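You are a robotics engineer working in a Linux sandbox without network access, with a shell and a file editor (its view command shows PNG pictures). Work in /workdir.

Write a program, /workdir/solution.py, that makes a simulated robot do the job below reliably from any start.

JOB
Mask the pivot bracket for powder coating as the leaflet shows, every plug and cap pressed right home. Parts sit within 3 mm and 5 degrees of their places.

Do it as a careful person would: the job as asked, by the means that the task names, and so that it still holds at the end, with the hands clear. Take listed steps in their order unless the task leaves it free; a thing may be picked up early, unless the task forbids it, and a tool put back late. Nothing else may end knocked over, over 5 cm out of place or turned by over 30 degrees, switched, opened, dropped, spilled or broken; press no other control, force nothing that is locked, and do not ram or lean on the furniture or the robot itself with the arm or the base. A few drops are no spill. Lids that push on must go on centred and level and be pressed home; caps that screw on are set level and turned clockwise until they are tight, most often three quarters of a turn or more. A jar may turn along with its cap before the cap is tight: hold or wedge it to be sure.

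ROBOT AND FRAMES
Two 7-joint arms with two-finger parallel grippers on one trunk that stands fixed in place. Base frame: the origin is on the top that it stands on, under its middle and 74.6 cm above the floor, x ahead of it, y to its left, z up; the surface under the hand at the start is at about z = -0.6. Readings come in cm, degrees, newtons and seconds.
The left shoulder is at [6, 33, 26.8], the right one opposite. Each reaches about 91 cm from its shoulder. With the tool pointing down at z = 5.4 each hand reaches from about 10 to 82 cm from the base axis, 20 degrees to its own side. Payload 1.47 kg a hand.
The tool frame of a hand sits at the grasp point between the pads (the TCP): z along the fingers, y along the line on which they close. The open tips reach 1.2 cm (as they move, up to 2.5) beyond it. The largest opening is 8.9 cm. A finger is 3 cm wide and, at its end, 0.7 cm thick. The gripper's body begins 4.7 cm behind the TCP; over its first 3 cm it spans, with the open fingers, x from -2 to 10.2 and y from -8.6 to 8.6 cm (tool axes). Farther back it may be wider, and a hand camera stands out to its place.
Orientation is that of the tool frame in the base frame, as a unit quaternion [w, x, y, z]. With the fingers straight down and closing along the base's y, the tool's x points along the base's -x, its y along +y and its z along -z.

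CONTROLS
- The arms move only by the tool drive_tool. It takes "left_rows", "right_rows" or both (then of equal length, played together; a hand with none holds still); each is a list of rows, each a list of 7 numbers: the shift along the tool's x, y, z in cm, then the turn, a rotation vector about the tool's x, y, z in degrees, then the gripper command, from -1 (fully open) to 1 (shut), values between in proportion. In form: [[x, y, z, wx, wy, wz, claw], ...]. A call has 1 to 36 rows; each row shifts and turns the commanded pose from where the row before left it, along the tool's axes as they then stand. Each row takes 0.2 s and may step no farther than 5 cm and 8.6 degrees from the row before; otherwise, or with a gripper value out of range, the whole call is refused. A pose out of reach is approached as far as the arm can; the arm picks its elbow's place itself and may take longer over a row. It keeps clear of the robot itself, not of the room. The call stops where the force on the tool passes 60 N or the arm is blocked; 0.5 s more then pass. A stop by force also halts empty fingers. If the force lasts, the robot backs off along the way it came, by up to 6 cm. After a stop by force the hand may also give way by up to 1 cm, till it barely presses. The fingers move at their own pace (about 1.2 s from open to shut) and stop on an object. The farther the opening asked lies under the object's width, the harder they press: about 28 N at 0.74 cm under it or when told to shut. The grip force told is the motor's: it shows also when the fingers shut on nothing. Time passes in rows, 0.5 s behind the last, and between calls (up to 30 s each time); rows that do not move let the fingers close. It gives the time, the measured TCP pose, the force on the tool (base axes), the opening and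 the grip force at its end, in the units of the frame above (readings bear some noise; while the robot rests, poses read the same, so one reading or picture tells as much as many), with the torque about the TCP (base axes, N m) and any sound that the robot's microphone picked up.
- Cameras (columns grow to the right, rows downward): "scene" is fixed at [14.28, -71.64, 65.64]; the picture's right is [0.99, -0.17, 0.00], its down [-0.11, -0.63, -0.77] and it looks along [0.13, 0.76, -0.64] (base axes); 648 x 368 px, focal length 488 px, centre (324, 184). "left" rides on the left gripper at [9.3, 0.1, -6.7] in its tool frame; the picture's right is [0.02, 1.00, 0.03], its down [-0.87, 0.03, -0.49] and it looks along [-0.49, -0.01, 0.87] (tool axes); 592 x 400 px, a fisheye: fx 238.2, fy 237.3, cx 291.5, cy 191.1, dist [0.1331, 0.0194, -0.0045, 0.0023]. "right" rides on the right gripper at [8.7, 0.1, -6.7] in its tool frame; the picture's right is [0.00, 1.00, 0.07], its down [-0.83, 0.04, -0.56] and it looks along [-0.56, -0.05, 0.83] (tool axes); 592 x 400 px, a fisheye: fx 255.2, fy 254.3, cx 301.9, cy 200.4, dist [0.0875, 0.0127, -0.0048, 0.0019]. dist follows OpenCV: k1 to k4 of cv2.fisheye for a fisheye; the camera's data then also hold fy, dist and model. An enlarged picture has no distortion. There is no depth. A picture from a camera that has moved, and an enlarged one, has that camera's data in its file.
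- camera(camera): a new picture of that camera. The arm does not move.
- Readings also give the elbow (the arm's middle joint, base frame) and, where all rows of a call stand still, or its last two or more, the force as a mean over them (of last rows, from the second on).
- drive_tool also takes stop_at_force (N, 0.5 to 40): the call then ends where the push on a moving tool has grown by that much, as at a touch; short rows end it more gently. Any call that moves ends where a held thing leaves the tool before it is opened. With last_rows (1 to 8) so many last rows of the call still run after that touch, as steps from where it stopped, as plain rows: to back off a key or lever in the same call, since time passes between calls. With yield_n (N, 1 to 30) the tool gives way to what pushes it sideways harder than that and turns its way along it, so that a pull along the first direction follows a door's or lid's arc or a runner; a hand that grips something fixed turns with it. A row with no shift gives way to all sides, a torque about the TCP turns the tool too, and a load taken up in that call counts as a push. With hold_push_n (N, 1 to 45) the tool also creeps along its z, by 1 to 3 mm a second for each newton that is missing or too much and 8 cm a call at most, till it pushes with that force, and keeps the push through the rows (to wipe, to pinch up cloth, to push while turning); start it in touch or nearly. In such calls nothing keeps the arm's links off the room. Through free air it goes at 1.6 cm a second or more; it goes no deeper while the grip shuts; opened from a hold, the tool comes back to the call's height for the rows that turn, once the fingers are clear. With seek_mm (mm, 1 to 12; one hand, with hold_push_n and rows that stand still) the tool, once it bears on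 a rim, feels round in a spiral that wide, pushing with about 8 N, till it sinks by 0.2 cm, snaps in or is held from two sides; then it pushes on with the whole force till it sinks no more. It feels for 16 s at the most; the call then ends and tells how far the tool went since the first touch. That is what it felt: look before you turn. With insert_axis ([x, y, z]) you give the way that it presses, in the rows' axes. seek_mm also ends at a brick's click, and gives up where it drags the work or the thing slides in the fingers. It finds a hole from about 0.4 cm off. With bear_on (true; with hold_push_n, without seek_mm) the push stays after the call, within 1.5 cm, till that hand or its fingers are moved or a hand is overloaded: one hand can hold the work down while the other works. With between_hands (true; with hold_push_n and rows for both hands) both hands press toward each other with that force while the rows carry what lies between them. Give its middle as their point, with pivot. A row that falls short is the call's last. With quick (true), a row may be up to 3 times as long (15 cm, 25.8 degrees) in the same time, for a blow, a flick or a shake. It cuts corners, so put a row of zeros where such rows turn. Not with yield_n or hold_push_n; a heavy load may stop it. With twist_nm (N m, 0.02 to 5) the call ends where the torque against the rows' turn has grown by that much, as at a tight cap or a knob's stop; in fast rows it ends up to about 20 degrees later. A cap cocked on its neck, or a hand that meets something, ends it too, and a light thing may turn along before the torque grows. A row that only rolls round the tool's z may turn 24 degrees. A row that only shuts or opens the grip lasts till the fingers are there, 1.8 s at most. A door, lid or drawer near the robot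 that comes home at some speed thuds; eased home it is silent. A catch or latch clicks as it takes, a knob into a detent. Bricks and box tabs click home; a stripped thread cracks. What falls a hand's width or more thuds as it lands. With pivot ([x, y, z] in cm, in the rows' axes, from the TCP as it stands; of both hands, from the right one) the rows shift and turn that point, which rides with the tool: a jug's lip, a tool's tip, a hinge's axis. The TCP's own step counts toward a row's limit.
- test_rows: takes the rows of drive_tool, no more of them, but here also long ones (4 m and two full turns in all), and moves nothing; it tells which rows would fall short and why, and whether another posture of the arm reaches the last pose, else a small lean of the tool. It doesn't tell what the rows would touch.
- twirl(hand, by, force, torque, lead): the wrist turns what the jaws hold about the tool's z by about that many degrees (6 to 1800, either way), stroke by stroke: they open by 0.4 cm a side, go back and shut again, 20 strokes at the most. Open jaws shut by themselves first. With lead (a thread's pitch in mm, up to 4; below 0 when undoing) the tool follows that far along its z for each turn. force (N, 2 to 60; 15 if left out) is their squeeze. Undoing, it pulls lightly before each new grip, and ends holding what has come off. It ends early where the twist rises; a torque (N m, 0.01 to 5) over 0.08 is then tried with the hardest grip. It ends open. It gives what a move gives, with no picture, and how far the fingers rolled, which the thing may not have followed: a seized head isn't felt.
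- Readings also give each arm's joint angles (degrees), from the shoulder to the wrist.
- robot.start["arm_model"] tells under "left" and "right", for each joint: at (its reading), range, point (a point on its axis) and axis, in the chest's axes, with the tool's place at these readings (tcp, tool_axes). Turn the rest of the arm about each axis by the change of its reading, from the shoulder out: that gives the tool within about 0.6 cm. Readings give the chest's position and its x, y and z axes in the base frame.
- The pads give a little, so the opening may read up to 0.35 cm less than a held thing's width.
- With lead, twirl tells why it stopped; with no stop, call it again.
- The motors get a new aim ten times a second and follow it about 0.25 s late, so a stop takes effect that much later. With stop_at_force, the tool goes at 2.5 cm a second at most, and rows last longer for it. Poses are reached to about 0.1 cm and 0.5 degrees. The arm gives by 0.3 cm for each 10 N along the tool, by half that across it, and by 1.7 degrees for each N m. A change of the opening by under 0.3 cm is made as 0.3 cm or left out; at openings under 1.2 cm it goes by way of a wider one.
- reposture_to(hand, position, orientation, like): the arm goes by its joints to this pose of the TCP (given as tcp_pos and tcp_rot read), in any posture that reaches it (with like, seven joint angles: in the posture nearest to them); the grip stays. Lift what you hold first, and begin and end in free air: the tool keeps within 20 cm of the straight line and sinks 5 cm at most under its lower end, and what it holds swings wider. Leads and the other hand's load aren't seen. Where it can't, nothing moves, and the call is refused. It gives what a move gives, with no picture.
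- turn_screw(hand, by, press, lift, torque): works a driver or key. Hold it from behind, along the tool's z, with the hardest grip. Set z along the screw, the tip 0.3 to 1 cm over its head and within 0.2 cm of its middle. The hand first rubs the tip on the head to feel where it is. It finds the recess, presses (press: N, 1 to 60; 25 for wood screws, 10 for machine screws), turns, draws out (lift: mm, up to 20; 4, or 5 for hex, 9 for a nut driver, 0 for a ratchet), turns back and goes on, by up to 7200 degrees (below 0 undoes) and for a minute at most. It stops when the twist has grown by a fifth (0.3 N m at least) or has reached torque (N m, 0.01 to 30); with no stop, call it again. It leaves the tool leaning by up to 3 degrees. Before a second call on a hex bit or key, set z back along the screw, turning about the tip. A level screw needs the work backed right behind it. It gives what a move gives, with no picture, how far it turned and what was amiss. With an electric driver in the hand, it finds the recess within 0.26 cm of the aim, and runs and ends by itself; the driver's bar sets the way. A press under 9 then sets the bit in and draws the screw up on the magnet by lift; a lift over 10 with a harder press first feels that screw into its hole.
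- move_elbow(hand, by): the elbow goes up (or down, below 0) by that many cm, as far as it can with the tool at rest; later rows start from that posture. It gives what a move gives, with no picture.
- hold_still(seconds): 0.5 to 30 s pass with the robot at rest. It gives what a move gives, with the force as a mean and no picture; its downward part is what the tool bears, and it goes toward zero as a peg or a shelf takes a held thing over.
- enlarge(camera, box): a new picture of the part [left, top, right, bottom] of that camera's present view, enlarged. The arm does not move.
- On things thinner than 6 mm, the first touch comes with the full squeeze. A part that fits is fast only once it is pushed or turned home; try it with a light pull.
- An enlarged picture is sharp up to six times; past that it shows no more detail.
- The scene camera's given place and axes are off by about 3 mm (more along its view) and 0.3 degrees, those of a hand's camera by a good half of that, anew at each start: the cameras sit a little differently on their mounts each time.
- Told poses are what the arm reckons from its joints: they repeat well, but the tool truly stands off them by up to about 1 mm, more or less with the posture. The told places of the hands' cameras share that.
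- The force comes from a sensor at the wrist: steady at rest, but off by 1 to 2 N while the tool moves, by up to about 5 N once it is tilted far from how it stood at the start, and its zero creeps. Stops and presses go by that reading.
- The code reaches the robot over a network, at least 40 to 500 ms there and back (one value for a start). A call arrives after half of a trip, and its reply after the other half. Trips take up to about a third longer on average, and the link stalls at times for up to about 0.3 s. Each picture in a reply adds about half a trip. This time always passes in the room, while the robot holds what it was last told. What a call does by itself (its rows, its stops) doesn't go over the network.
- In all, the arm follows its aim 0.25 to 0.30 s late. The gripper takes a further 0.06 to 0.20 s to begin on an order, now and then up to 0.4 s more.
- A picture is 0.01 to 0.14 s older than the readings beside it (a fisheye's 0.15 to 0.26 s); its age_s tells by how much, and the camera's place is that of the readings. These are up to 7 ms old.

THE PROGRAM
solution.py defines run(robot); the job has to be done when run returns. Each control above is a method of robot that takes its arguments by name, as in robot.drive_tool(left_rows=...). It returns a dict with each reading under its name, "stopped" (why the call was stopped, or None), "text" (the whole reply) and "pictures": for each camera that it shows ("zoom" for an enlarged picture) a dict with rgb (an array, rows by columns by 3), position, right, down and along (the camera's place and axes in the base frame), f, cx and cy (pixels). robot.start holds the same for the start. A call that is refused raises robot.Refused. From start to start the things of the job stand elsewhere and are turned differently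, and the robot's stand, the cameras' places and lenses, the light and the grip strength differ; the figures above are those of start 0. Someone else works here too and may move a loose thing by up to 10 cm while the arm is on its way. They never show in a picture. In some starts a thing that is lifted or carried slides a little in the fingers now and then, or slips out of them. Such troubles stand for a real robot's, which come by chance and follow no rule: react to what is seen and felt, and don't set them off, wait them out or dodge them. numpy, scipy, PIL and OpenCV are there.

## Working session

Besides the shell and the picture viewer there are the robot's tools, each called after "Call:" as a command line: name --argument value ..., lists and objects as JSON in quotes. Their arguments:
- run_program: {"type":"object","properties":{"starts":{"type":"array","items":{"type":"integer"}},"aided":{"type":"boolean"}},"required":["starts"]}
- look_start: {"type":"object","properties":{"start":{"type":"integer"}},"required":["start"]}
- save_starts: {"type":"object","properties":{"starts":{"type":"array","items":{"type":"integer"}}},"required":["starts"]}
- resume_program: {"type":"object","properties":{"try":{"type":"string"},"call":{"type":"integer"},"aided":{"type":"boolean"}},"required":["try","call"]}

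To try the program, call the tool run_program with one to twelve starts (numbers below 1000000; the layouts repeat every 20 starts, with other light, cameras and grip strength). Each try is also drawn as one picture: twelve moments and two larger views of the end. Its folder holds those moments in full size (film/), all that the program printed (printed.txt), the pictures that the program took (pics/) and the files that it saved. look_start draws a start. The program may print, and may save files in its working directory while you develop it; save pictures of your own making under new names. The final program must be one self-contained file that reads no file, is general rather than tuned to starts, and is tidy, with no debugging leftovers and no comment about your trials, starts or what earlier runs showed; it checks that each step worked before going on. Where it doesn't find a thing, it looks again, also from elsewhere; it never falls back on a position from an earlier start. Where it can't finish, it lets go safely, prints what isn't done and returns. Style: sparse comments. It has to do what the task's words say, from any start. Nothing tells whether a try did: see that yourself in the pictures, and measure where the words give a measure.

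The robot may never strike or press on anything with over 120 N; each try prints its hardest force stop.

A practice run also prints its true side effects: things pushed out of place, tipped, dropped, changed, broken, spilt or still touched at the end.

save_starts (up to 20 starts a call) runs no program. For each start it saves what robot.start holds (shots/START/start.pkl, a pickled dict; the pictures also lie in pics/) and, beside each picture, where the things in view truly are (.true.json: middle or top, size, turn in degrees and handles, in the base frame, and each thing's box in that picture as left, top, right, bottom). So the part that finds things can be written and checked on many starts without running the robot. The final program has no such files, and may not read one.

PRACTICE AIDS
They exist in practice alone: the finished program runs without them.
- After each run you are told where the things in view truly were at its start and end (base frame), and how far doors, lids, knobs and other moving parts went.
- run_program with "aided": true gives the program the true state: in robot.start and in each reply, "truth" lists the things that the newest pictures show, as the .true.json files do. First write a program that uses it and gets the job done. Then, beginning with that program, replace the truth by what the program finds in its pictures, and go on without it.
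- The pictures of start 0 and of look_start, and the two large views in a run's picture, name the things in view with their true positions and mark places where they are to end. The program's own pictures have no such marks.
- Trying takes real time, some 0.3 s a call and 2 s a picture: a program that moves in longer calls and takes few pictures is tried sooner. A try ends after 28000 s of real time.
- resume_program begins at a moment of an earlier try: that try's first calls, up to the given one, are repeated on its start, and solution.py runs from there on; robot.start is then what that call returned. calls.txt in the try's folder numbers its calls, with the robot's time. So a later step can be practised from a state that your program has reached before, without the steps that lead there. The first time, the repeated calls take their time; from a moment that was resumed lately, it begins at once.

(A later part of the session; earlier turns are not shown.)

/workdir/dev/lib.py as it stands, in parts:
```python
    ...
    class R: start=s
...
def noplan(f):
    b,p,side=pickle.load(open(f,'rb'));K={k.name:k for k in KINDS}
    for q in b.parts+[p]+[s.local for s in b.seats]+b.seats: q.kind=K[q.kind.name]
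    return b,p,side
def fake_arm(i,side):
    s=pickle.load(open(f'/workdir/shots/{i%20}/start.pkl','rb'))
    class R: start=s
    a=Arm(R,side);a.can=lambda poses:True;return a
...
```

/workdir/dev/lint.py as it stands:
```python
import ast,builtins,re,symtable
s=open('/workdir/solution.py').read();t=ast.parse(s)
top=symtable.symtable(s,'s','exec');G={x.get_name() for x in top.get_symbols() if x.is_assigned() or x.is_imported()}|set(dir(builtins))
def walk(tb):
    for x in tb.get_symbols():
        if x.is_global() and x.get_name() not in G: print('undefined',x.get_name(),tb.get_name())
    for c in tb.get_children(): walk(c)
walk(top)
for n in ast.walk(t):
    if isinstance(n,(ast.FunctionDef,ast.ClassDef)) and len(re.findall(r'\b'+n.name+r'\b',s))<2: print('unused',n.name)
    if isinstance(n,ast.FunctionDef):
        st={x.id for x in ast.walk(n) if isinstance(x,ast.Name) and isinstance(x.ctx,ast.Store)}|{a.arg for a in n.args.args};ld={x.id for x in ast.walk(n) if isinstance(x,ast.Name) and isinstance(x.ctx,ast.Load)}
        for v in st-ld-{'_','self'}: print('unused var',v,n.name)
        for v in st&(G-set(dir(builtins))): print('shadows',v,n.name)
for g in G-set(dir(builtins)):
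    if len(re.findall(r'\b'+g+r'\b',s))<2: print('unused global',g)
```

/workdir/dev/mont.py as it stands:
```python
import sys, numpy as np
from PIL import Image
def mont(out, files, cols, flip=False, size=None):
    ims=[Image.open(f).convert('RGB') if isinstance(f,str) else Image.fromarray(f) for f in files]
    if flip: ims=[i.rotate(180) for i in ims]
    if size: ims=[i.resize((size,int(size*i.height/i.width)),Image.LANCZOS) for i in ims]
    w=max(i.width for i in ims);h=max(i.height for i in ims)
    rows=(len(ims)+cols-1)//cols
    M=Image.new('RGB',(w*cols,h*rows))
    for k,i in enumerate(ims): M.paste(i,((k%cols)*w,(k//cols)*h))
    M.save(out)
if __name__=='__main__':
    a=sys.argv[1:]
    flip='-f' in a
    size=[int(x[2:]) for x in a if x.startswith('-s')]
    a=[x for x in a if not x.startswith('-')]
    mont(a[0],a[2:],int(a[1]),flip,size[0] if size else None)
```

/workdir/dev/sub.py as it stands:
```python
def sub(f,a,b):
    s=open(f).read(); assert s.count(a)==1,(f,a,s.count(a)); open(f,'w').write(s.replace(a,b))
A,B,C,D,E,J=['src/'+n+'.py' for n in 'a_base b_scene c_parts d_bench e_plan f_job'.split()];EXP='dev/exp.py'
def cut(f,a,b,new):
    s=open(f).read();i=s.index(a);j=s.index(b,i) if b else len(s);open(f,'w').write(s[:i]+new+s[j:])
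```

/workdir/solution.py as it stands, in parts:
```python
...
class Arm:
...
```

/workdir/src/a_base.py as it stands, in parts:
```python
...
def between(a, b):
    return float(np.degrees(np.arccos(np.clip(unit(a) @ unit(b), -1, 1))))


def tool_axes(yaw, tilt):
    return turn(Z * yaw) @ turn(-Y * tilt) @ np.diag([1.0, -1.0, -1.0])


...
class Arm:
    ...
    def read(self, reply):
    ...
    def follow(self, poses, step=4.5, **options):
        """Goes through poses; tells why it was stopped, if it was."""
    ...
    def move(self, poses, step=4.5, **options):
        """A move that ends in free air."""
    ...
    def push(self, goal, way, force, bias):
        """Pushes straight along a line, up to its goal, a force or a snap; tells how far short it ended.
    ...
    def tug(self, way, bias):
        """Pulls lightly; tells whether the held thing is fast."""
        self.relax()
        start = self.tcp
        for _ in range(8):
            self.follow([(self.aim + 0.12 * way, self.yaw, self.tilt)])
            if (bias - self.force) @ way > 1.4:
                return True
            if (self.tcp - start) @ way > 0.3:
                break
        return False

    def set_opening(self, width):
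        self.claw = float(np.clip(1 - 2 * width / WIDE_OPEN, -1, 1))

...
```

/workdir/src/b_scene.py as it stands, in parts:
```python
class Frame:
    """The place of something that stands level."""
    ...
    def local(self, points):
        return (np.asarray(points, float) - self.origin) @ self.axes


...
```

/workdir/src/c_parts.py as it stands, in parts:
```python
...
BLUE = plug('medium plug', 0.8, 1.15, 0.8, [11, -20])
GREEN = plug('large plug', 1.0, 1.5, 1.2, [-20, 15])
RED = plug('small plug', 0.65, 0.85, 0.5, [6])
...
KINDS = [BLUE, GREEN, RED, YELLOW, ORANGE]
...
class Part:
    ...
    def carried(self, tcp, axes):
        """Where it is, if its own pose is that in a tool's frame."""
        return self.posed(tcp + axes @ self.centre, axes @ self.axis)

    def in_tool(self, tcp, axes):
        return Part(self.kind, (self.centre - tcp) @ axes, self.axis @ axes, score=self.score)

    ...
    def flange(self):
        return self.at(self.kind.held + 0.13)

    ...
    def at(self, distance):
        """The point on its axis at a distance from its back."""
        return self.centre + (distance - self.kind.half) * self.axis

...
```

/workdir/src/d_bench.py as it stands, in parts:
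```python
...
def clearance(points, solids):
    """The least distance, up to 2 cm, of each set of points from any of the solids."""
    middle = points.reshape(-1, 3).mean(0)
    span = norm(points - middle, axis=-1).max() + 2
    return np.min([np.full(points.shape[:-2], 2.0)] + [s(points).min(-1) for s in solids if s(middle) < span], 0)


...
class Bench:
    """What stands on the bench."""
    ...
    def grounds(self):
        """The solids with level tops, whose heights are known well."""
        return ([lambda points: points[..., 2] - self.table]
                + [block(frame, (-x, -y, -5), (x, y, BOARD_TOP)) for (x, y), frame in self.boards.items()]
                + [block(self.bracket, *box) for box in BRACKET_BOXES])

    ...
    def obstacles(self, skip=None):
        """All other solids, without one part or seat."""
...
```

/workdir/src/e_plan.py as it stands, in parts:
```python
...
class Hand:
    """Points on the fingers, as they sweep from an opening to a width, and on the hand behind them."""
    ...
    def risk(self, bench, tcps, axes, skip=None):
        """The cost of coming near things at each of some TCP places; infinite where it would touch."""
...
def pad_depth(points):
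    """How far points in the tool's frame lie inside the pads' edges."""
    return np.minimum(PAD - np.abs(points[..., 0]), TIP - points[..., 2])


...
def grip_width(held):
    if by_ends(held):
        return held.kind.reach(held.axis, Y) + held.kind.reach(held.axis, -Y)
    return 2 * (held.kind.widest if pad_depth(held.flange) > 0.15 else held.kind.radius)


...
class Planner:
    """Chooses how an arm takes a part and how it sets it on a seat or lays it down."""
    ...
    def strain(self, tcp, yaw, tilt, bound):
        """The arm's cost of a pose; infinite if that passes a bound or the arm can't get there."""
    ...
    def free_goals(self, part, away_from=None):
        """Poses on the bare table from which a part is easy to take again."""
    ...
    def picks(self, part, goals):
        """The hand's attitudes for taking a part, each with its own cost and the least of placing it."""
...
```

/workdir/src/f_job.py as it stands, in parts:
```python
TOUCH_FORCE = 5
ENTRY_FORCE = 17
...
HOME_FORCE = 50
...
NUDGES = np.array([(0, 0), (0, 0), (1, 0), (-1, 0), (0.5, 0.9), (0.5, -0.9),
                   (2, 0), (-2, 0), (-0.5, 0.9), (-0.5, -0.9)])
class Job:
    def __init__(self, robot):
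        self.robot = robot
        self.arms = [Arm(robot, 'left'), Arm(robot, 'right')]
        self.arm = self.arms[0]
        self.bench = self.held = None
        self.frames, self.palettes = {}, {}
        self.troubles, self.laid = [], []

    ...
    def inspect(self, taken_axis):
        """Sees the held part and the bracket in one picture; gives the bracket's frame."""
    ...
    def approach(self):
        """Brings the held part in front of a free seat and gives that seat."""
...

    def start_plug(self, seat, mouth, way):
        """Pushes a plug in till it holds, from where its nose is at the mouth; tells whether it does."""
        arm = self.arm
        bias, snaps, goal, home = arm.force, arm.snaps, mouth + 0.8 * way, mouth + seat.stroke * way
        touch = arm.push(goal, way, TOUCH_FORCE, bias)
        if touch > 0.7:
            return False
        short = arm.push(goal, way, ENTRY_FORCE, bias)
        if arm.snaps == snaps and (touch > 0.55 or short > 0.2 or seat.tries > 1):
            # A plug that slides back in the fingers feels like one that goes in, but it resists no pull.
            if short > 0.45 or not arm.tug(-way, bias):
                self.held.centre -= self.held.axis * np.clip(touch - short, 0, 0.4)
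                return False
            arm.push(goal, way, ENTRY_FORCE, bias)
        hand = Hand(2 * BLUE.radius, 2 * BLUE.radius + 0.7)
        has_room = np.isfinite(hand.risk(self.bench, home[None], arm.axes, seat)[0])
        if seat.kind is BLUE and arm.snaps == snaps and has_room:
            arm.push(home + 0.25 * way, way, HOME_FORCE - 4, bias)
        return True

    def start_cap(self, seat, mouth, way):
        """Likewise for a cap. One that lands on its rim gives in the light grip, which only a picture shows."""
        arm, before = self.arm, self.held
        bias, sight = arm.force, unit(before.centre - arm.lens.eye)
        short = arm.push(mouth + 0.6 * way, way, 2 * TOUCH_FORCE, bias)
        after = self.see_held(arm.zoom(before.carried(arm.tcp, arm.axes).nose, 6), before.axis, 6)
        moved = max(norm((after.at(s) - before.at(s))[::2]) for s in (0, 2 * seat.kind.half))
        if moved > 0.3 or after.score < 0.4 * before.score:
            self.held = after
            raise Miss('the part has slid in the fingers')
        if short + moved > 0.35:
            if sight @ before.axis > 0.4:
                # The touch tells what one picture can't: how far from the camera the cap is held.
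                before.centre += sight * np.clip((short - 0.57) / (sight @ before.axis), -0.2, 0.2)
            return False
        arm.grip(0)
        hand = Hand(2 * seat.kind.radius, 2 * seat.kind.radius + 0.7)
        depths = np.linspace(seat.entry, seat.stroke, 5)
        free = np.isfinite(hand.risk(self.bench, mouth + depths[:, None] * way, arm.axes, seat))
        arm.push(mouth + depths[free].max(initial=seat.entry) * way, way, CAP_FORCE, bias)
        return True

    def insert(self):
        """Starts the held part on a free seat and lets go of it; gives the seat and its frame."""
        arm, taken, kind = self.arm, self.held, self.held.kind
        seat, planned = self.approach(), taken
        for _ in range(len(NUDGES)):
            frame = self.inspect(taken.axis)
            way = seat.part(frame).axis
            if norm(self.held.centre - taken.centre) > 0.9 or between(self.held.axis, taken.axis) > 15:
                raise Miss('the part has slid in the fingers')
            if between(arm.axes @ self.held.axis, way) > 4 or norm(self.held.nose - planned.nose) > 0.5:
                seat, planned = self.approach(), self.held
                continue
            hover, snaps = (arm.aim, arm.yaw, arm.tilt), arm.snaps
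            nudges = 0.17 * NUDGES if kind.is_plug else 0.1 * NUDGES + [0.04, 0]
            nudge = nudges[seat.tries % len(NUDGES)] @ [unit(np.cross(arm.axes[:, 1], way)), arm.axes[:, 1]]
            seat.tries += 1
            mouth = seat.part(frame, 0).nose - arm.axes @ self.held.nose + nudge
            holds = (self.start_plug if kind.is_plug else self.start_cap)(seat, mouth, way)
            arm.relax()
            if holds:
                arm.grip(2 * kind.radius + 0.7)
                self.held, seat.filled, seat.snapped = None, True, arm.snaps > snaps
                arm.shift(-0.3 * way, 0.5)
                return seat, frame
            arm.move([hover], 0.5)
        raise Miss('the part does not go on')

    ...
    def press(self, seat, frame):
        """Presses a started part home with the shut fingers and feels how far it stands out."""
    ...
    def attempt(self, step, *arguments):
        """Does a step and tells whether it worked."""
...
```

```bash
cd /workdir && python3 - <<'EOF'
exec(open('/workdir/dev/sub.py').read())
cut(J,'    def start_plug(self','    def start_cap(self','''    def start_plug(self, seat, mouth, way):
        """Pushes a plug in till it holds, from where its nose is at the mouth; tells whether it does."""
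        arm, hand = self.arm, Hand(2 * seat.kind.radius, 2 * seat.kind.radius + 0.7)
        bias, snaps, home = arm.force, arm.snaps, mouth + seat.stroke * way
        touch, depth = (1.5 - arm.push(mouth + 1.5 * way, way, force, bias) for force in (TOUCH_FORCE, 0))
        return True

''') if False else None
s=open(J).read()
a=s.index('    def start_plug(self');b=s.index('    def start_cap(self')
s=s[:a]+'''    def stand_up(self, seat, hand):
        """Swings the hand upright round a plug whose nose is in its hole, so that it can bear on the flange."""
        arm, held, poses = self.arm, self.held, []
        barrel = np.array([held.at(s) for s in np.linspace(0.2, held.kind.held, 20)])
        pivot = np.average(barrel, 0, (pad_depth(barrel) > 0) + 0.001)
        part = held.carried(arm.tcp, arm.axes)
        for tilt in np.linspace(arm.tilt, 0, 10):
            axes = tool_axes(arm.yaw, tilt)
            shift = (arm.aim_axes - axes) @ pivot
            if poses and np.isinf(hand.risk(self.bench, (arm.tcp + shift)[None], axes, seat)[0]):
                break
            poses.append((arm.aim + shift, arm.yaw, tilt))
        arm.follow(poses)
        self.held = self.taken = part.in_tool(arm.tcp, arm.axes)

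    def start_plug(self, seat, mouth, way):
        """Pushes a plug in till it holds, from where its nose is at the mouth; tells whether it does."""
        arm, hand = self.arm, Hand(2 * seat.kind.radius, 2 * seat.kind.radius + 0.7)
        bias, snaps, home = arm.force, arm.snaps, mouth + seat.stroke * way

        def depth_at(force):
            arm.push(home + 0.25 * way, way, force, bias)
            return (arm.tcp - mouth) @ way

        touch = depth_at(TOUCH_FORCE)
        if touch < 0.1:
            return False
        depth = depth_at(ENTRY_FORCE)
        # A plug that slides back in the fingers feels like one that goes in, but it resists no pull.
        if arm.snaps == snaps and (depth < 0.35 or not arm.tug(-way, bias)):
            self.held.centre -= self.held.axis * np.clip(depth - touch - 0.1, 0, 0.6)
            if depth > 0.35 and way[2] < -0.9 and abs(arm.tilt) > 22:
                depth_at(TOUCH_FORCE)
                self.stand_up(seat, hand)
            return False
        has_room = np.isfinite(hand.risk(self.bench, home[None], arm.axes, seat)[0])
        if seat.kind is BLUE and arm.snaps == snaps and has_room:
            depth_at(HOME_FORCE - 4)
        return True

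'''+s[b:]
open(J,'w').write(s)
sub(J,'''        arm, taken, kind = self.arm, self.held, self.held.kind
        seat, planned = self.approach(), taken
        for _ in range(len(NUDGES)):
            frame = self.inspect(taken.axis)
            way = seat.part(frame).axis
            if norm(self.held.centre - taken.centre) > 0.9 or between(self.held.axis, taken.axis) > 15:
''','''        arm, kind, self.taken = self.arm, self.held.kind, self.held
        seat, planned = self.approach(), self.held
        for _ in range(len(NUDGES)):
            frame = self.inspect(self.taken.axis)
            way = seat.part(frame).axis
            if norm(self.held.centre - self.taken.centre) > 0.9 or between(self.held.axis, self.taken.axis) > 15:
''')
sub(J,'''            hover, snaps = (arm.aim, arm.yaw, arm.tilt), arm.snaps
''','''            hover, snaps = self.held.carried(arm.tcp, arm.axes).nose, arm.snaps
''')
sub(J,'''            arm.move([hover], 0.5)
''','''            arm.move([(hover - arm.axes @ self.held.nose, arm.yaw, arm.tilt)], 0.5)
''')
sub(J,'self.bench = self.held = None','self.bench = self.held = self.taken = None')
sub(A,'''            if (bias - self.force) @ way > 1.4:''','''            if (bias - self.force) @ way > 2.5:''')
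EOF
grep -n "def carried" -A6 src/c_parts.py; grep -n "def in_tool" -A4 src/c_parts.py; grep -n " cal \|stock" runs/040_start12/out.txt | head -3; ls runs/040_start12/ins05*
cat > dev/r2.py <<'EOF'


import pickle
def run(robot):
    robot.start['pictures']={h:robot.camera(camera=h)['pictures'][h] for h in ('left','right')}
    job=Job(robot);arm=job.arm;arm.set_opening(2*RED.radius-0.9)
    view,held,_,_,pal,frame,_=pickle.loads(bytes.fromhex(INS))
    held.kind=RED
    arm.mount=np.array(MOUNT)
    job.bench=b=Bench(frame,[-Z]);job.frames[arm]=frame
    b.leaflet=Frame(np.array([53.25,-12.81,-0.95]),14)
    for s in b.seats:
        if s.kind in (BLUE,GREEN) or (s.kind is RED and not s.rank): s.filled=s.pressed=True
    K={k.name:k for k in KINDS}
    for n,v in vars(pal).items():
        if isinstance(v,dict): setattr(pal,n,{K.get(getattr(k,'name',k),k):x for k,x in v.items()})
    job.palettes[arm]=pal;job.held=held
    job.attempt(lambda:job.press(*job.insert()))
EOF
```

```text
57:    def carried(self, tcp, axes):
58-        """Where it is, if its own pose is that in a tool's frame."""
59-        return self.posed(tcp + axes @ self.centre, axes @ self.axis)
60-
61-    def in_tool(self, tcp, axes):
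62-        return Part(self.kind, (self.centre - tcp) @ axes, self.axis @ axes, score=self.score)
63-
61:    def in_tool(self, tcp, axes):
62-        return Part(self.kind, (self.centre - tcp) @ axes, self.axis @ axes, score=self.score)
63-
64-    @property
65-    def nose(self):
1:  43 cal <F [38.47 -5.15  1.52] 8.9> [ 0.25 -0.16  0.16  0.12  0.18  0.05]
2:  91 cal <F [38.59 -5.06  1.45] 8.8> [-0.23 -0.03 -0.21  0.04 -0.1  -0.12]
3:  91 stock (<F [ 37.51 -36.66  -0.95] 286.9> <F [20.95 16.89 -0.95] 1.4>) <F [ 53.35 -12.9   -0.95] 14.2> <F [58.81 51.94 -0.95] -15.0> [2, 1, 5, 4, 2] 12s
runs/040_start12/ins0562.pkl
```

```bash
cd /workdir && grep -n "class Palette" -A32 src/c_parts.py | grep -n "self\.[a-z_]* *=\|self\.[a-z_]*\[" ; python3 - <<'EOF'
d=open('runs/040_start12/ins0562.pkl','rb').read()
open('dev/r2data.py','w').write('\nINS=%r\nMOUNT=[0.25,-0.16,0.16,0.12,0.18,0.05]\n'%d.hex())
print(len(d))
EOF
cat src/*.py dev/r2data.py dev/r2.py dev/exp.py > solution.py
```

```text
8:126-        self.gain = np.exp([-cast[0], 0, cast[1]]).astype(np.float32)
9:127-        self.bench, self.last_wood = bench, np.array([0.12, 0.35])
21:139-            self.last_wood = np.median(tint, 0)
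1061624
```

Call:
resume_program --try "040_start12" --call 496 --aided true

```text
start 12: the program ran to its end; ended at 637 s after 73 calls; force stops 0; side effects: the hand isn't clear of pm red2; picture: runs/044_start12/film.png
truly, at the start (base frame, cm): medium masking plug middle [26.3, 17.1, 1.4], turned -166.0 degrees; medium masking plug middle [26.5, 11.6, 1.4], turned 134.0 degrees; large masking plug middle [26.2, 22.6, 1.4], turned 89.0 degrees; small masking plug middle [20.7, 22.4, 1.4], turned -138.0 degrees; small masking plug middle [20.8, 16.9, 1.4], turned 144.0 degrees; small masking plug middle [37.3, 14.4, -0.1], turned 79.0 degrees; small masking plug middle [18.8, 32.6, -0.1], turned -12.0 degrees; small masking plug middle [15.3, 16.8, 1.4], turned 53.0 degrees; thin masking cap middle [41.5, -35.5, 2.3], turned 42.0 degrees; thin masking cap middle [43.2, -40.9, 2.3], turned -148.0 degrees; thin masking cap middle [34.7, -37.6, 2.3], turned 58.0 degrees; thin masking cap middle [38.3, -41.5, 2.3], turned -44.0 degrees; wide masking cap middle [38.6, -28.6, 2.6], turned 114.0 degrees; wide masking cap middle [31.7, -33.8, 2.6], turned 74.0 degrees; leaflet middle [62.6, -10.5, 12.4], turned -76.0 degrees; plug board middle [20.8, 16.9, 0.0], turned -88.0 degrees
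truly, at the end (base frame, cm): medium masking plug middle [41.1, -14.4, 5.3], turned 99.0 degrees; medium masking plug middle [38.1, 4.6, 5.3], turned 99.0 degrees; large masking plug middle [38.5, -5.1, 3.8], turned 32.0 degrees; small masking plug middle [33.6, -5.8, 2.0], turned -113.0 degrees; small masking plug middle [32.4, 4.1, 2.0], turned 88.0 degrees; small masking plug middle [44.4, -8.7, 8.0], turned -132.0 degrees; small masking plug middle [18.8, 32.6, -0.1], turned -12.0 degrees; small masking plug middle [35.5, -15.7, 2.0], turned 177.0 degrees; thin masking cap middle [41.5, -35.5, 2.3], turned 42.0 degrees; thin masking cap middle [43.2, -40.9, 2.3], turned -148.0 degrees; thin masking cap middle [34.7, -37.6, 2.3], turned 58.0 degrees; thin masking cap middle [38.3, -41.5, 2.3], turned -44.0 degrees; wide masking cap middle [38.6, -28.6, 2.6], turned 114.0 degrees; wide masking cap middle [31.7, -33.8, 2.6], turned 74.0 degrees; leaflet middle [62.6, -10.5, 12.4], turned -76.0 degrees; peg board middle [37.6, -36.8, 0.5], turned -73.0 degrees
```

```bash
cd /workdir && cut -c1-230 runs/044_start12/out.txt
```

```text
 566  inspect < yaw -120 tilt -36 dheld [0.01 0.03 0.04] dlean -0.1 s0.64 dframe [-0.    0.    0.01] w 1.28 15.4 true-est [0.04 0.14 0.03] tilt 0
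 572   push 5 1.18/5 lat [ 0.02 -0.06 -0.02] 1N
 576      slid [-0.18  0.06 -0.26] tilt err 3 F [-0.1 -0.5 14.6] 1.28 16.2
 577   push 17 1.10/9 0.85/12 0.65/15 0.64/22 lat [-0.05  0.02  0.04] 1N
 581   tug False 0.2
 583   push 5 0.85/3 0.77/7 lat [ 0.03  0.01 -0.02] 0N
 586      slid [-0.58  0.01 -0.28] tilt err -26 F [1.5 2.7 2.6] 1.28 16.3
 587      slid [-0.61  0.   -0.29] tilt err 10 F [ 0.3  0.1 -0.1] 1.28 16.0
 588  inspect < yaw -120 tilt 0 dheld [-0.07 -0.05 -0.09] dlean 7.6 s0.61 dframe [-0.   -0.01  0.01] w 1.28 16.5 true-est [ 0.13  0.2  -0.14] tilt 10
 591      slid [-0.58  0.06 -0.34] tilt err 3 F [ 0.2 -0.1 -0.3] 1.28 15.8
 592  inspect < yaw -120 tilt -8 dheld [0.02 0.03 0.  ] dlean -1.4 s0.66 dframe [-0.05  0.03  0.06] w 1.28 15.5 true-est [ 0.19  0.22 -0.07] tilt 3
 598   push 5 1.40/2 1.35/6 lat [ 0.04  0.01 -0.01] 1N
 600  inspect < yaw -120 tilt -8 dheld [-0.01 -0.02 -0.02] dlean 0.1 s0.69 dframe [-0.03  0.01  0.02] w 1.28 16.2 true-est [ 0.1   0.24 -0.09] tilt 3
 607   push 5 1.33/5 1.29/9 lat [ 0.05 -0.03 -0.01] 1N
 609      slid [-0.6  -0.03 -0.53] tilt err 4 F [ 0.5 -0.2 13.7] 1.28 15.7
 611   push 17 1.11/12 0.95/14 0.73/15 0.66/20 lat [ 0.06  0.07 -0.01] 1N
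 614   tug True 4.3
 620  seated True true-est [0.08 0.14 0.59] tilt 4
 634    ! ['heard: snap']  F [-2.2 -1.2 36.2]
 634   push 50 1.01/5 1.01/10 0.96/14 0.93/19 0.89/24 0.85/28 0.82/31 0.77/36 0.39/36 lat [ 0.04  0.13 -0.  ] 3N
 637  PRESSED <hole [ 5.2 -4.5]> true-est [ 0.08  0.04 -0.01] tilt 0
 637 END 7 (<F [38.48 -5.14  1.53] 8.9>) cpu 1 elbow 49.1
```

```bash
cd /workdir && python3 - <<'EOF'
exec(open('/workdir/dev/sub.py').read())
sub(J,'''            shift = (arm.aim_axes - axes) @ pivot
''','''            shift = (arm.aim_axes - axes) @ pivot - 0.013 * abs(tilt - arm.tilt) * Z
''')
EOF
cat src/*.py dev/r2data.py dev/r2.py dev/exp.py > solution.py
```

```text
(no output)
```

Call:
resume_program --try "040_start12" --call 496 --aided true

```text
start 12: the program ran to its end; ended at 646 s after 82 calls; force stops 0; side effects: the hand isn't clear of pm red2; picture: runs/045_start12/film.png
truly, at the start (base frame, cm): medium masking plug middle [26.3, 17.1, 1.4], turned -166.0 degrees; medium masking plug middle [26.5, 11.6, 1.4], turned 134.0 degrees; large masking plug middle [26.2, 22.6, 1.4], turned 89.0 degrees; small masking plug middle [20.7, 22.4, 1.4], turned -138.0 degrees; small masking plug middle [20.8, 16.9, 1.4], turned 144.0 degrees; small masking plug middle [37.3, 14.4, -0.1], turned 79.0 degrees; small masking plug middle [18.8, 32.6, -0.1], turned -12.0 degrees; small masking plug middle [15.3, 16.8, 1.4], turned 53.0 degrees; thin masking cap middle [41.5, -35.5, 2.3], turned 42.0 degrees; thin masking cap middle [43.2, -40.9, 2.3], turned -148.0 degrees; thin masking cap middle [34.7, -37.6, 2.3], turned 58.0 degrees; thin masking cap middle [38.3, -41.5, 2.3], turned -44.0 degrees; wide masking cap middle [38.6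, -28.6, 2.6], turned 114.0 degrees; wide masking cap middle [31.7, -33.8, 2.6], turned 74.0 degrees; leaflet middle [62.6, -10.5, 12.4], turned -76.0 degrees; plug board middle [20.8, 16.9, 0.0], turned -88.0 degrees
truly, at the end (base frame, cm): medium masking plug middle [41.1, -14.4, 5.3], turned 99.0 degrees; medium masking plug middle [38.1, 4.6, 5.3], turned 99.0 degrees; large masking plug middle [38.5, -5.1, 3.8], turned 32.0 degrees; small masking plug middle [33.6, -5.8, 2.0], turned -113.0 degrees; small masking plug middle [32.4, 4.1, 2.0], turned 88.0 degrees; small masking plug middle [44.4, -8.7, 8.0], turned -132.0 degrees; small masking plug middle [18.8, 32.6, -0.1], turned -12.0 degrees; small masking plug middle [35.5, -15.7, 2.0], turned 177.0 degrees; thin masking cap middle [41.5, -35.5, 2.3], turned 42.0 degrees; thin masking cap middle [43.2, -40.9, 2.3], turned -148.0 degrees; thin masking cap middle [34.7, -37.6, 2.3], turned 58.0 degrees; thin masking cap middle [38.3, -41.5, 2.3], turned -44.0 degrees; wide masking cap middle [38.6, -28.6, 2.6], turned 114.0 degrees; wide masking cap middle [31.7, -33.8, 2.6], turned 74.0 degrees; leaflet middle [62.6, -10.5, 12.4], turned -76.0 degrees; peg board middle [37.6, -36.8, 0.5], turned -73.0 degrees
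```

```bash
cd /workdir && cut -c1-230 runs/045_start12/out.txt
```

```text
 566  inspect < yaw -120 tilt -36 dheld [0.03 0.04 0.06] dlean -0.0 s0.66 dframe [0.02 0.03 0.04] w 1.28 15.4 true-est [ 0.1   0.08 -0.  ] tilt 0
 572   push 5 1.20/5 lat [ 0.04 -0.05 -0.03] 1N
 574      slid [-0.11  0.04 -0.15] tilt err 1 F [ 1.  -0.6 10.4] 1.28 15.9
 577   push 17 1.09/10 0.80/11 0.65/14 0.64/21 lat [-0.02  0.01  0.01] 1N
 579      slid [-0.18  0.04 -0.3 ] tilt err 3 F [0.5 0.3 2. ] 1.28 16.1
 581   tug False -0.4
 583   push 5 0.88/2 0.78/9 lat [ 0.06 -0.05 -0.04] 3N
 586      slid [-0.67  0.04 -0.48] tilt err -27 F [-1.3  4.2  8.7] 1.28 16.1
 587      slid [-0.68  0.04 -0.54] tilt err 8 F [-0.2  2.1  2. ] 1.28 16.3
 588  inspect < yaw -120 tilt 0 dheld [-0.04 -0.06 -0.06] dlean 5.5 s0.63 dframe [-0.04 -0.03  0.01] w 1.28 15.8 true-est [ 0.11  0.18 -0.23] tilt 9
 591      slid [-0.68  0.04 -0.56] tilt err 4 F [ 0.2 -0.1 -0.3] 1.28 16.5
 592  inspect < yaw -120 tilt -6 dheld [0.05 0.04 0.05] dlean -0.6 s0.66 dframe [-0.02  0.04  0.05] w 1.28 15.8 true-est [ 0.17  0.27 -0.18] tilt 4
 598   push 5 1.39/3 1.34/7 lat [ 0.1  -0.03 -0.01] 1N
 601   push 17 1.26/11 1.20/14 1.15/17 lat [ 0.08  0.04 -0.01] 4N
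 603  inspect < yaw -120 tilt -6 dheld [-0.   -0.03 -0.01] dlean 0.6 s0.65 dframe [-0.03 -0.    0.01] w 1.28 16.1 true-est [ 0.17  0.32 -0.24] tilt 5
 609   push 5 1.42/4 1.37/8 lat [ 0.09 -0.03 -0.01] 3N
 611  inspect < yaw -120 tilt -6 dheld [0.05 0.04 0.05] dlean -0.1 s0.65 dframe [0.   0.05 0.05] w 1.28 16.1 true-est [ 0.23  0.28 -0.15] tilt 5
 617   push 5 1.39/4 1.35/9 lat [ 0.04 -0.08 -0.  ] 2N
 620   push 17 1.24/12 1.03/13 0.98/18 lat [-0.02  0.06  0.  ] 1N
 623   tug True 3.3
 628  seated True true-est [0.13 0.16 0.62] tilt 4
 643    ! ['heard: snap']  F [-3.7  0.1 37.1]
 643   push 50 1.02/5 1.01/10 1.02/14 0.98/20 0.94/24 0.89/27 0.85/33 0.78/37 0.38/37 lat [ 0.08  0.21 -0.01] 4N
 646  PRESSED <hole [ 5.2 -4.5]> true-est [0.13 0.06 0.02] tilt 0
 646 END 7 (<F [38.48 -5.14  1.53] 8.9>) cpu 1 elbow 49.31
```

```bash
cd /workdir && python3 - <<'EOF'
exec(open('/workdir/dev/sub.py').read())
s=open(J).read()
a=s.index('    def stand_up(self');b=s.index('    def start_cap(self')
s=s[:a]+'''    def stand_up(self, seat, hand):
        """Swings the hand upright round a plug whose nose is in its hole, so that it can bear on the flange."""
        arm, poses = self.arm, []
        part = self.held.carried(arm.tcp, arm.axes)
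        for tilt in np.linspace(arm.tilt, 0, 10):
            axes = tool_axes(arm.yaw, tilt)
            shift = (arm.aim_axes - axes) @ self.held.at(0.3) - 0.01 * abs(tilt - arm.tilt) * Z
            if poses and np.isinf(hand.risk(self.bench, (arm.tcp + shift)[None], axes, seat)[0]):
                break
            poses.append((arm.aim + shift, arm.yaw, tilt))
        arm.follow(poses)
        self.held = self.taken = part.in_tool(arm.tcp, arm.axes)

    def start_plug(self, seat, mouth, way):
        """Pushes a plug in till it holds, from where its nose is at the mouth; tells whether it does."""
        arm, hand = self.arm, Hand(2 * seat.kind.radius, 2 * seat.kind.radius + 0.7)
        bias, snaps, home = arm.force, arm.snaps, mouth + seat.stroke * way

        def depth_at(force):
            arm.push(home + 0.25 * way, way, force, bias)
            return (arm.tcp - mouth) @ way

        touch = depth_at(TOUCH_FORCE)
        if touch < 0.1:
            return False
        depth = depth_at(ENTRY_FORCE)
        # A plug that slides back in the fingers feels like one that goes in, but it resists no pull.
        if arm.snaps > snaps or (depth > 0.35 and arm.tug(-way, bias)):
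            has_room = np.isfinite(hand.risk(self.bench, home[None], arm.axes, seat)[0])
            if seat.kind is BLUE and arm.snaps == snaps and has_room:
                depth_at(HOME_FORCE - 4)
            return True
        self.held.centre -= self.held.axis * np.clip(depth - touch - 0.1, 0, 0.6)
        if depth < 0.35 or seat.kind is BLUE or abs(arm.tilt) < 22:
            return False
        depth_at(TOUCH_FORCE)
        self.stand_up(seat, hand)
        arm.push(arm.tcp + way, way, ENTRY_FORCE, bias)
        return arm.tug(-way, bias)

'''+s[b:]
open(J,'w').write(s)
EOF
cat src/*.py dev/r2data.py dev/r2.py dev/exp.py > solution.py
```

```text
(no output)
```

Call:
resume_program --try "040_start12" --call 496 --aided true

```text
start 12: the program ran to its end; ended at 614 s after 50 calls; force stops 0; side effects: the hand isn't clear of pm red2; picture: runs/046_start12/film.png
truly, at the start (base frame, cm): medium masking plug middle [26.3, 17.1, 1.4], turned -166.0 degrees; medium masking plug middle [26.5, 11.6, 1.4], turned 134.0 degrees; large masking plug middle [26.2, 22.6, 1.4], turned 89.0 degrees; small masking plug middle [20.7, 22.4, 1.4], turned -138.0 degrees; small masking plug middle [20.8, 16.9, 1.4], turned 144.0 degrees; small masking plug middle [37.3, 14.4, -0.1], turned 79.0 degrees; small masking plug middle [18.8, 32.6, -0.1], turned -12.0 degrees; small masking plug middle [15.3, 16.8, 1.4], turned 53.0 degrees; thin masking cap middle [41.5, -35.5, 2.3], turned 42.0 degrees; thin masking cap middle [43.2, -40.9, 2.3], turned -148.0 degrees; thin masking cap middle [34.7, -37.6, 2.3], turned 58.0 degrees; thin masking cap middle [38.3, -41.5, 2.3], turned -44.0 degrees; wide masking cap middle [38.6, -28.6, 2.6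], turned 114.0 degrees; wide masking cap middle [31.7, -33.8, 2.6], turned 74.0 degrees; leaflet middle [62.6, -10.5, 12.4], turned -76.0 degrees; plug board middle [20.8, 16.9, 0.0], turned -88.0 degrees
truly, at the end (base frame, cm): medium masking plug middle [41.1, -14.4, 5.3], turned 99.0 degrees; medium masking plug middle [38.1, 4.6, 5.3], turned 99.0 degrees; large masking plug middle [38.5, -5.1, 3.8], turned 32.0 degrees; small masking plug middle [33.6, -5.8, 2.0], turned -113.0 degrees; small masking plug middle [32.4, 4.1, 2.0], turned 88.0 degrees; small masking plug middle [43.0, 0.2, 8.0], turned -129.0 degrees; small masking plug middle [18.8, 32.6, -0.1], turned -12.0 degrees; small masking plug middle [35.5, -15.7, 2.0], turned 177.0 degrees; thin masking cap middle [41.5, -35.5, 2.3], turned 42.0 degrees; thin masking cap middle [43.2, -40.9, 2.3], turned -148.0 degrees; thin masking cap middle [34.7, -37.6, 2.3], turned 58.0 degrees; thin masking cap middle [38.3, -41.5, 2.3], turned -44.0 degrees; wide masking cap middle [38.6, -28.6, 2.6], turned 114.0 degrees; wide masking cap middle [31.7, -33.8, 2.6], turned 74.0 degrees; leaflet middle [62.6, -10.5, 12.4], turned -76.0 degrees; plug board middle [20.8, 17.0, 0.0], turned -88.0 degrees
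```

```bash
cd /workdir && cut -c1-230 runs/046_start12/out.txt
```

```text
 566  inspect < yaw -120 tilt -36 dheld [0.03 0.04 0.06] dlean -0.0 s0.66 dframe [0.02 0.03 0.04] w 1.28 15.4 true-est [ 0.1   0.08 -0.  ] tilt 0
 572   push 5 1.20/5 lat [ 0.04 -0.05 -0.03] 1N
 574      slid [-0.11  0.04 -0.15] tilt err 1 F [ 1.  -0.6 10.4] 1.28 15.9
 577   push 17 1.09/10 0.80/11 0.65/14 0.64/21 lat [-0.02  0.01  0.01] 1N
 579      slid [-0.18  0.04 -0.3 ] tilt err 3 F [0.5 0.3 2. ] 1.28 16.1
 581   tug False -0.4
 583   push 5 0.88/2 0.78/9 lat [ 0.06 -0.05 -0.04] 3N
 586      slid [-0.8  -0.01 -0.49] tilt err -35 F [0.3 3.  4.6] 1.28 16.1
 587      slid [-0.79  0.06 -0.53] tilt err 1 F [-1.1  3.6 10.5] 1.28 16.4
 590   push 17 0.95/11 0.86/14 0.53/13 0.51/20 lat [-0.03  0.09 -0.  ] 2N
 593   tug True 3.4
 598  seated True true-est [ 0.   -0.03  0.61] tilt 2
 612    ! ['heard: snap']  F [-0.3  2.8 33.7]
 612   push 50 1.06/7 1.00/11 0.97/15 0.94/21 0.89/25 0.85/29 0.80/35 0.40/34 lat [-0.05  0.24 -0.01] 3N
 614  PRESSED <hole [5.2 4.5]> true-est [0.1  0.07 0.01] tilt 0
 614 END 7 (<F [38.48 -5.14  1.53] 8.9>) cpu 1 elbow 50.01
```

```bash
cd /workdir && cat > dev/gap.py <<'EOF'
exec(open('/workdir/dev/lib.py').read())
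for f in ('0728','0852'):
    b,p,side=noplan(f'runs/040_start12/noplan{f}.pkl')
    print(p.centre,p.axis,b.bracket.local(p.centre),b.leaflet.local(p.centre),[(q.kind.name,q.centre) for q in b.parts if norm(q.centre-p.centre)<12])
    a=fake_arm(12,side);pl=Planner(a,b);goals=pl.free_goals(p,p.centre);R=[]
    G,O=b.grounds(),b.obstacles(p)
    for own,later,yaw,tilt,grips in pl.picks(p,goals):
        tcps,costs=grips(p,yaw,tilt);k=np.isfinite(costs)
        if not k.any(): continue
        tcps=tcps[k];axes=tool_axes(yaw,tilt);w=grip_width(p.in_tool(tcps[0],axes));h=Hand(w,w+0.5)
        tips=tcps[:,None]+h.fingers@axes.T;body=tcps[:,None]+h.body@axes.T
        r1=np.minimum(clearance(tips+0.45*Z,G),clearance(tips,O));r2=clearance(body,G+O)
        j=np.argmax(np.minimum(r1,r2));R.append((min(r1[j],r2[j]),r1[j],r2[j],yaw,tilt,grips.__name__,own+later+costs[k][j],a.strain(tcps[j],yaw,tilt)))
    for r in sorted(R,reverse=True)[:6]: print('  ',*[round(float(x),2) if not isinstance(x,str) else x for x in r])
EOF
python3 dev/gap.py
```

```text
[47.67  2.97 -0.13] [-0.99 -0.13  0.11] [10.2   6.55 -1.58] [-1.6  16.79  0.82] [('small plug', array([47.67,  2.97, -0.13]))]
   0.1 0.11 0.1 -172.36 10.0 flange_grips 15.26 0.0
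   -0.25 -0.25 0.07 -172.36 0.0 flange_grips 15.33 0.0
   -0.44 -0.17 -0.44 -149.86 10.0 end_grips 10.16 0.0
   -0.45 -0.27 -0.45 165.14 10.0 end_grips 10.08 0.0
   -0.67 -0.58 -0.67 -172.36 -10.0 flange_grips 15.09 0.0
   -0.75 -0.63 -0.75 7.64 20.0 flange_grips 16.26 0.0
[47.6   2.88  0.09] [-0.91 -0.18 -0.38] [10.26  6.52 -1.43] [-1.68 16.72  1.04] [('small plug', array([46.14,  1.53,  0.82])), ('small plug', array([47.6 ,  2.88,  0.09]))]
   -0.12 -0.12 -0.02 -168.99 0.0 flange_grips 15.29 0.0
   -0.4 -0.4 0.14 -168.99 10.0 flange_grips 15.4 0.0
   -0.43 -0.13 -0.43 -146.49 10.0 end_grips 9.53 0.0
   -0.43 -0.43 -0.43 168.51 10.0 end_grips 9.58 0.0
   -0.44 -0.42 -0.44 11.01 20.0 side_grips 3.45 0.0
   -0.66 -0.66 -0.01 -168.99 -10.0 side_grips 3.24 0.0
```

```bash
cd /workdir && grep -E "inspect|push 12|push 5 " runs/040_start61/out.txt | cut -c1-170 | head -30; grep -h " cal " runs/040_start*/out.txt runs/023_start*/out.txt | awk '{gsub(/[\[\]]/," "); printf "%s ", $6; if(NR%2==0) printf " | "}'
```

```text
 252  inspect < yaw -175 tilt -30 dheld [-0.03 -0.03 -0.03] dlean -0.0 s0.81 dframe [0.13 0.07 0.12] w 1.56 20.9 
 260   push 5 0.69/4 0.65/9 lat [-0.01 -0.02 -0.02] 3N
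 298   push 12 0.42/6 0.37/12 lat [ 0.   -0.01 -0.01] 1N
 341  inspect < yaw -175 tilt -30 dheld [-0.04 -0.04 -0.04] dlean -0.5 s0.73 dframe [0.06 0.11 0.13] w 1.6 18.8 
 349   push 5 0.70/3 0.65/6 lat [-0.   -0.05 -0.  ] 0N
 460  inspect < yaw -165 tilt 0 dheld [ 0.02 -0.02  0.02] dlean -1.6 s0.69 dframe [-0.02  0.12  0.12] w 1.96 21.2 
 469   push 5 0.60/5 0.51/9 lat [ 0.04 -0.02 -0.  ] 4N
 541  inspect < yaw -120 tilt 0 dheld [ 0.01 -0.04  0.01] dlean -0.0 s0.77 dframe [ 0.05 -0.03 -0.01] w 1.24 20.9 
 550   push 5 0.62/5 0.56/9 lat [0.04 0.02 0.  ] 1N
 640  inspect < yaw -135 tilt 0 dheld [ 0.01 -0.01  0.01] dlean -0.1 s0.80 dframe [ 0.02 -0.02 -0.05] w 1.24 21.5 
 648   push 5 0.72/3 0.63/6 lat [ 0.05  0.01 -0.  ] 1N
 740  inspect < yaw -90 tilt 20 dheld [0.1 0.  0.1] dlean -0.1 s0.57 dframe [-0.02 -0.02 -0.01] w 1.24 20.9 
 746   push 5 0.93/3 0.87/11 lat [ 0.2  -0.06  0.07] 2N
 750  inspect < yaw -90 tilt 20 dheld [-0.04  0.02 -0.03] dlean -4.3 s0.61 dframe [-0.02  0.01  0.02] w 1.27 22.2 
 757  inspect < yaw -90 tilt 24 dheld [-0.02 -0.02 -0.02] dlean 0.1 s0.59 dframe [-0.03 -0.02  0.01] w 1.27 22.0 
 765   push 5 0.79/2 0.62/10 lat [ 0.09 -0.04  0.04] 2N
 839  inspect < yaw -120 tilt -0 dheld [ 0.03 -0.08  0.03] dlean 1.4 s0.79 dframe [-0.    0.01 -0.03] w 1.27 22.0 
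 847   push 5 0.70/2 0.61/8 lat [ 0.04 -0.04  0.  ] 2N
 928  inspect < yaw -120 tilt 20 dheld [ 0.04 -0.04  0.04] dlean 0.2 s0.80 dframe [-0.14 -0.01 -0.  ] w 1.27 21.8 
 938   push 5 0.57/4 0.50/7 lat [0.04 0.   0.02] 0N
1028  inspect < yaw 180 tilt 10 dheld [-0.02 -0.05 -0.01] dlean -0.1 s0.79 dframe [-0.   -0.02 -0.03] w 1.15 8.9 
1144  inspect < yaw 165 tilt 0 dheld [-0.04 -0.04 -0.05] dlean 0.0 s0.91 dframe [-0.05 -0.   -0.03] w 1.15 8.3 
1240  inspect < yaw 135 tilt -30 dheld [-0.02  0.01 -0.03] dlean -0.0 s0.69 dframe [-0.07 -0.01 -0.05] w 1.15 9.1 
1286   push 12 0.38/12 lat [ 0.   -0.09  0.  ] 8N
1385  inspect < yaw 135 tilt -30 dheld [-0.    0.01 -0.02] dlean -0.1 s0.65 dframe [-0.09  0.01 -0.04] w 1.12 9.7 
1468  inspect < yaw 135 tilt 10 dheld [ 0.03 -0.01  0.03] dlean 0.1 s0.65 dframe [ 0.   -0.02 -0.01] w 1.56 7.2 
1558  inspect < yaw 135 tilt 0 dheld [-0.02 -0.02 -0.03] dlean 0.1 s0.73 dframe [-0.04  0.05  0.02] w 1.56 6.7 
1.52 1.45  | 1.68 1.66  | 1.8 1.8  | 2.42 2.18  | 2. 1.95  | 2.22 2.2  | 1.81 1.81  | 2.24 2.26  | 1.96 2.  | 2.2 2.26  | 2.23 2.2  | 1.99 2.04  | 1.59 1.57  | 1.54 1.61  | 2.19 2.21  | 1.73 1.68  | 
```

```bash
cd /workdir && awk '$2>44 && $2<58' runs/040_start61/calls.txt; grep -n "def calibrate" -A32 src/b_scene.py
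```

```text
27 45.0 s drive_tool
28 45.4 s enlarge
29 47.5 s drive_tool
30 48.0 s enlarge
31 50.7 s drive_tool
32 52.7 s drive_tool
33 53.5 s test_rows
207:def calibrate(views, frame, height=None):
208-    """The bracket's frame and how the camera sits on the hand, from views at several turns."""
209-    spread = np.r_[[0.17] * 6, ([0.04] * 3 + [0.06] * 3) * len(views)]
210-
211-    def place(x):
212-        for view, slack in zip(views, x[10:].reshape(-1, 6)):
213-            view.correct(x[4:10] + slack)
214-        return Frame(x[:3], x[3])
215-
216-    def priors(x):
217-        return np.append(x[4:] / spread, 0 if height is None else (x[2] - height) / 0.02)
218-
219-    x = np.r_[frame.origin, frame.yaw, 0 * spread]
220-    x, agree = fit_edges(views, bracket_edges, place, priors, x, (0.8, 0.6, 0.6, 0.4, 0.25, 0.15, 0.1, 0.1, 0.07))
221-    return place(x), x[4:10], agree
222-
223-
224-def search_bracket(views, middle=(36, -2, 2, 0), spread=(16, 26, 0.5, 50)):
225-    """Looks for the bracket within a spread of x, y, z and yaw."""
226-    ranges = np.c_[np.subtract(middle, spread), np.add(middle, spread)]
227-    return match_outline(views, [np.log(grey(v)) for v in views], bracket_outline(1.3, 4), ranges, [1, 1, 1, 5], 0.4)
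228-
229-
230-def rectangle(half, z, spacing):
231-    x, y = half
232-    return outline([(-x, -y, z), (x, -y, z), (x, y, z), (-x, y, z), (-x, -y, z)], spacing)
233-
234-
```

```bash
cd /workdir && cat > dev/r3.py <<'EOF'


def run(robot):
    np.set_printoptions(suppress=True, precision=2, linewidth=200)
    print(robot.start['stopped'])
    robot.start['pictures']={h:robot.camera(camera=h)['pictures'][h] for h in ('left',)}
    arm = Arm(robot,'left'); arm.set_opening(0)
    print(arm.tcp,arm.force)
    for k in range(6):
        arm.follow([(arm.aim-0.1*Z,arm.yaw,arm.tilt)]);print(arm.tcp,arm.force)
    arm.shift(3*Z)
EOF
cat src/*.py dev/r3.py > solution.py
```

```text
(no output)
```

Call:
resume_program --try "040_start61" --call 32

```text
start 61: the program ran to its end; ended at 62 s after 8 calls; force stops 0; side effects: none; picture: runs/047_start61/film.png
truly, at the start (base frame, cm): medium masking plug middle [28.4, 11.1, 2.1], turned 80.0 degrees; medium masking plug middle [24.9, 6.8, 2.1], turned -95.0 degrees; large masking plug middle [40.4, 26.1, 1.5], turned 86.0 degrees; small masking plug middle [27.5, 18.8, 2.1], turned -177.0 degrees; small masking plug middle [24.1, 14.5, 2.1], turned -68.0 degrees; small masking plug middle [20.6, 10.2, 2.1], turned -52.0 degrees; small masking plug middle [23.2, 22.2, 2.1], turned 113.0 degrees; small masking plug middle [19.8, 17.9, 2.1], turned 79.0 degrees; thin masking cap middle [35.9, -40.0, 2.3], turned 158.0 degrees; thin masking cap middle [32.9, -45.8, 3.0], turned -84.0 degrees; thin masking cap middle [27.2, -39.5, 2.3], turned -140.0 degrees; thin masking cap middle [28.0, -47.8, 3.0], turned -75.0 degrees; wide masking cap middle [32.6, -37.3, 3.3], turned 150.0 degrees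; wide masking cap middle [29.6, -36.0, 3.3], turned 168.0 degrees; peg board middle [31.0, -41.1, 1.3], turned -89.0 degrees; leaflet middle [65.6, 3.3, 13.1], turned -92.0 degrees
truly, at the end (base frame, cm): medium masking plug middle [28.4, 11.1, 2.1], turned 80.0 degrees; medium masking plug middle [24.9, 6.8, 2.1], turned -95.0 degrees; large masking plug middle [40.4, 26.1, 1.5], turned 86.0 degrees; small masking plug middle [27.5, 18.8, 2.1], turned -177.0 degrees; small masking plug middle [24.1, 14.5, 2.1], turned -68.0 degrees; small masking plug middle [20.6, 10.2, 2.1], turned -52.0 degrees; small masking plug middle [23.2, 22.2, 2.1], turned 113.0 degrees; thin masking cap middle [35.9, -40.0, 2.3], turned 158.0 degrees; thin masking cap middle [32.9, -45.8, 3.0], turned -84.0 degrees; thin masking cap middle [27.2, -39.5, 2.3], turned -140.0 degrees; thin masking cap middle [28.0, -47.8, 3.0], turned -75.0 degrees; wide masking cap middle [32.6, -37.3, 3.3], turned 150.0 degrees; wide masking cap middle [29.6, -36.0, 3.3], turned 168.0 degrees; leaflet middle [65.6, 3.3, 13.1], turned -92.0 degrees; peg board middle [31.0, -41.1, 1.3], turned -89.0 degrees; plug board middle [24.1, 14.5, 0.8], turned -129.0 degrees
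stopped in row 5 (left hand): the force on the tool changed by as much as was asked; the commanded pose now lies on the row's line, as far along as the tool got
[ 46.07 -11.89  10.87] [-0.1  0.2  0.8]
[ 46.09 -11.89  10.87] [-0.3  0.5  2.3]
[ 46.09 -11.88  10.87] [ 0.3 -0.7  3.7]
[ 46.09 -11.88  10.87] [-0.3  0.   5.2]
[ 46.09 -11.88  10.87] [-1.2  0.7  7.3]
[ 46.09 -11.88  10.87] [-2.1  1.1  8.8]
[ 46.09 -11.88  10.87] [-2.6  2.  10.4]
```

```bash
cd /workdir && cat src/*.py dev/exp.py > solution.py && python3 dev/lint.py; awk 'length>120' src/*.py | head
```

```text
shadows x robust_step
shadows x fit_edges
shadows x calibrate
shadows y rectangle
shadows x rectangle
shadows x refine
shadows y run
shadows y squashed
shadows y read
shadows x read
shadows y unwind
shadows x unwind
shadows x residuals
shadows x misses
shadows x place
shadows x priors
shadows y find_furniture
shadows x find_furniture
shadows y board_tops
shadows x board_tops
shadows y grounds
shadows x grounds
shadows y __init__
shadows x free_goals
shadows y free_goals
shadows y picks
shadows y overview
shadows x overview
shadows y find_bracket
shadows y survey
shadows x look_closely
shadows y look_closely
shadows y fmt
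shadows x fmt
unused var dt rd
unused var r rd
unused var b rd
unused var dt pa
unused var r pa
unused var b pa
unused var dt cv
unused var b cv
unused var ax sh
unused var dt sh
unused var b sh
unused var view sh
unused var dt ins
shadows x moved
shadows x misses
shadows x place
shadows y rim
unused global functools
```

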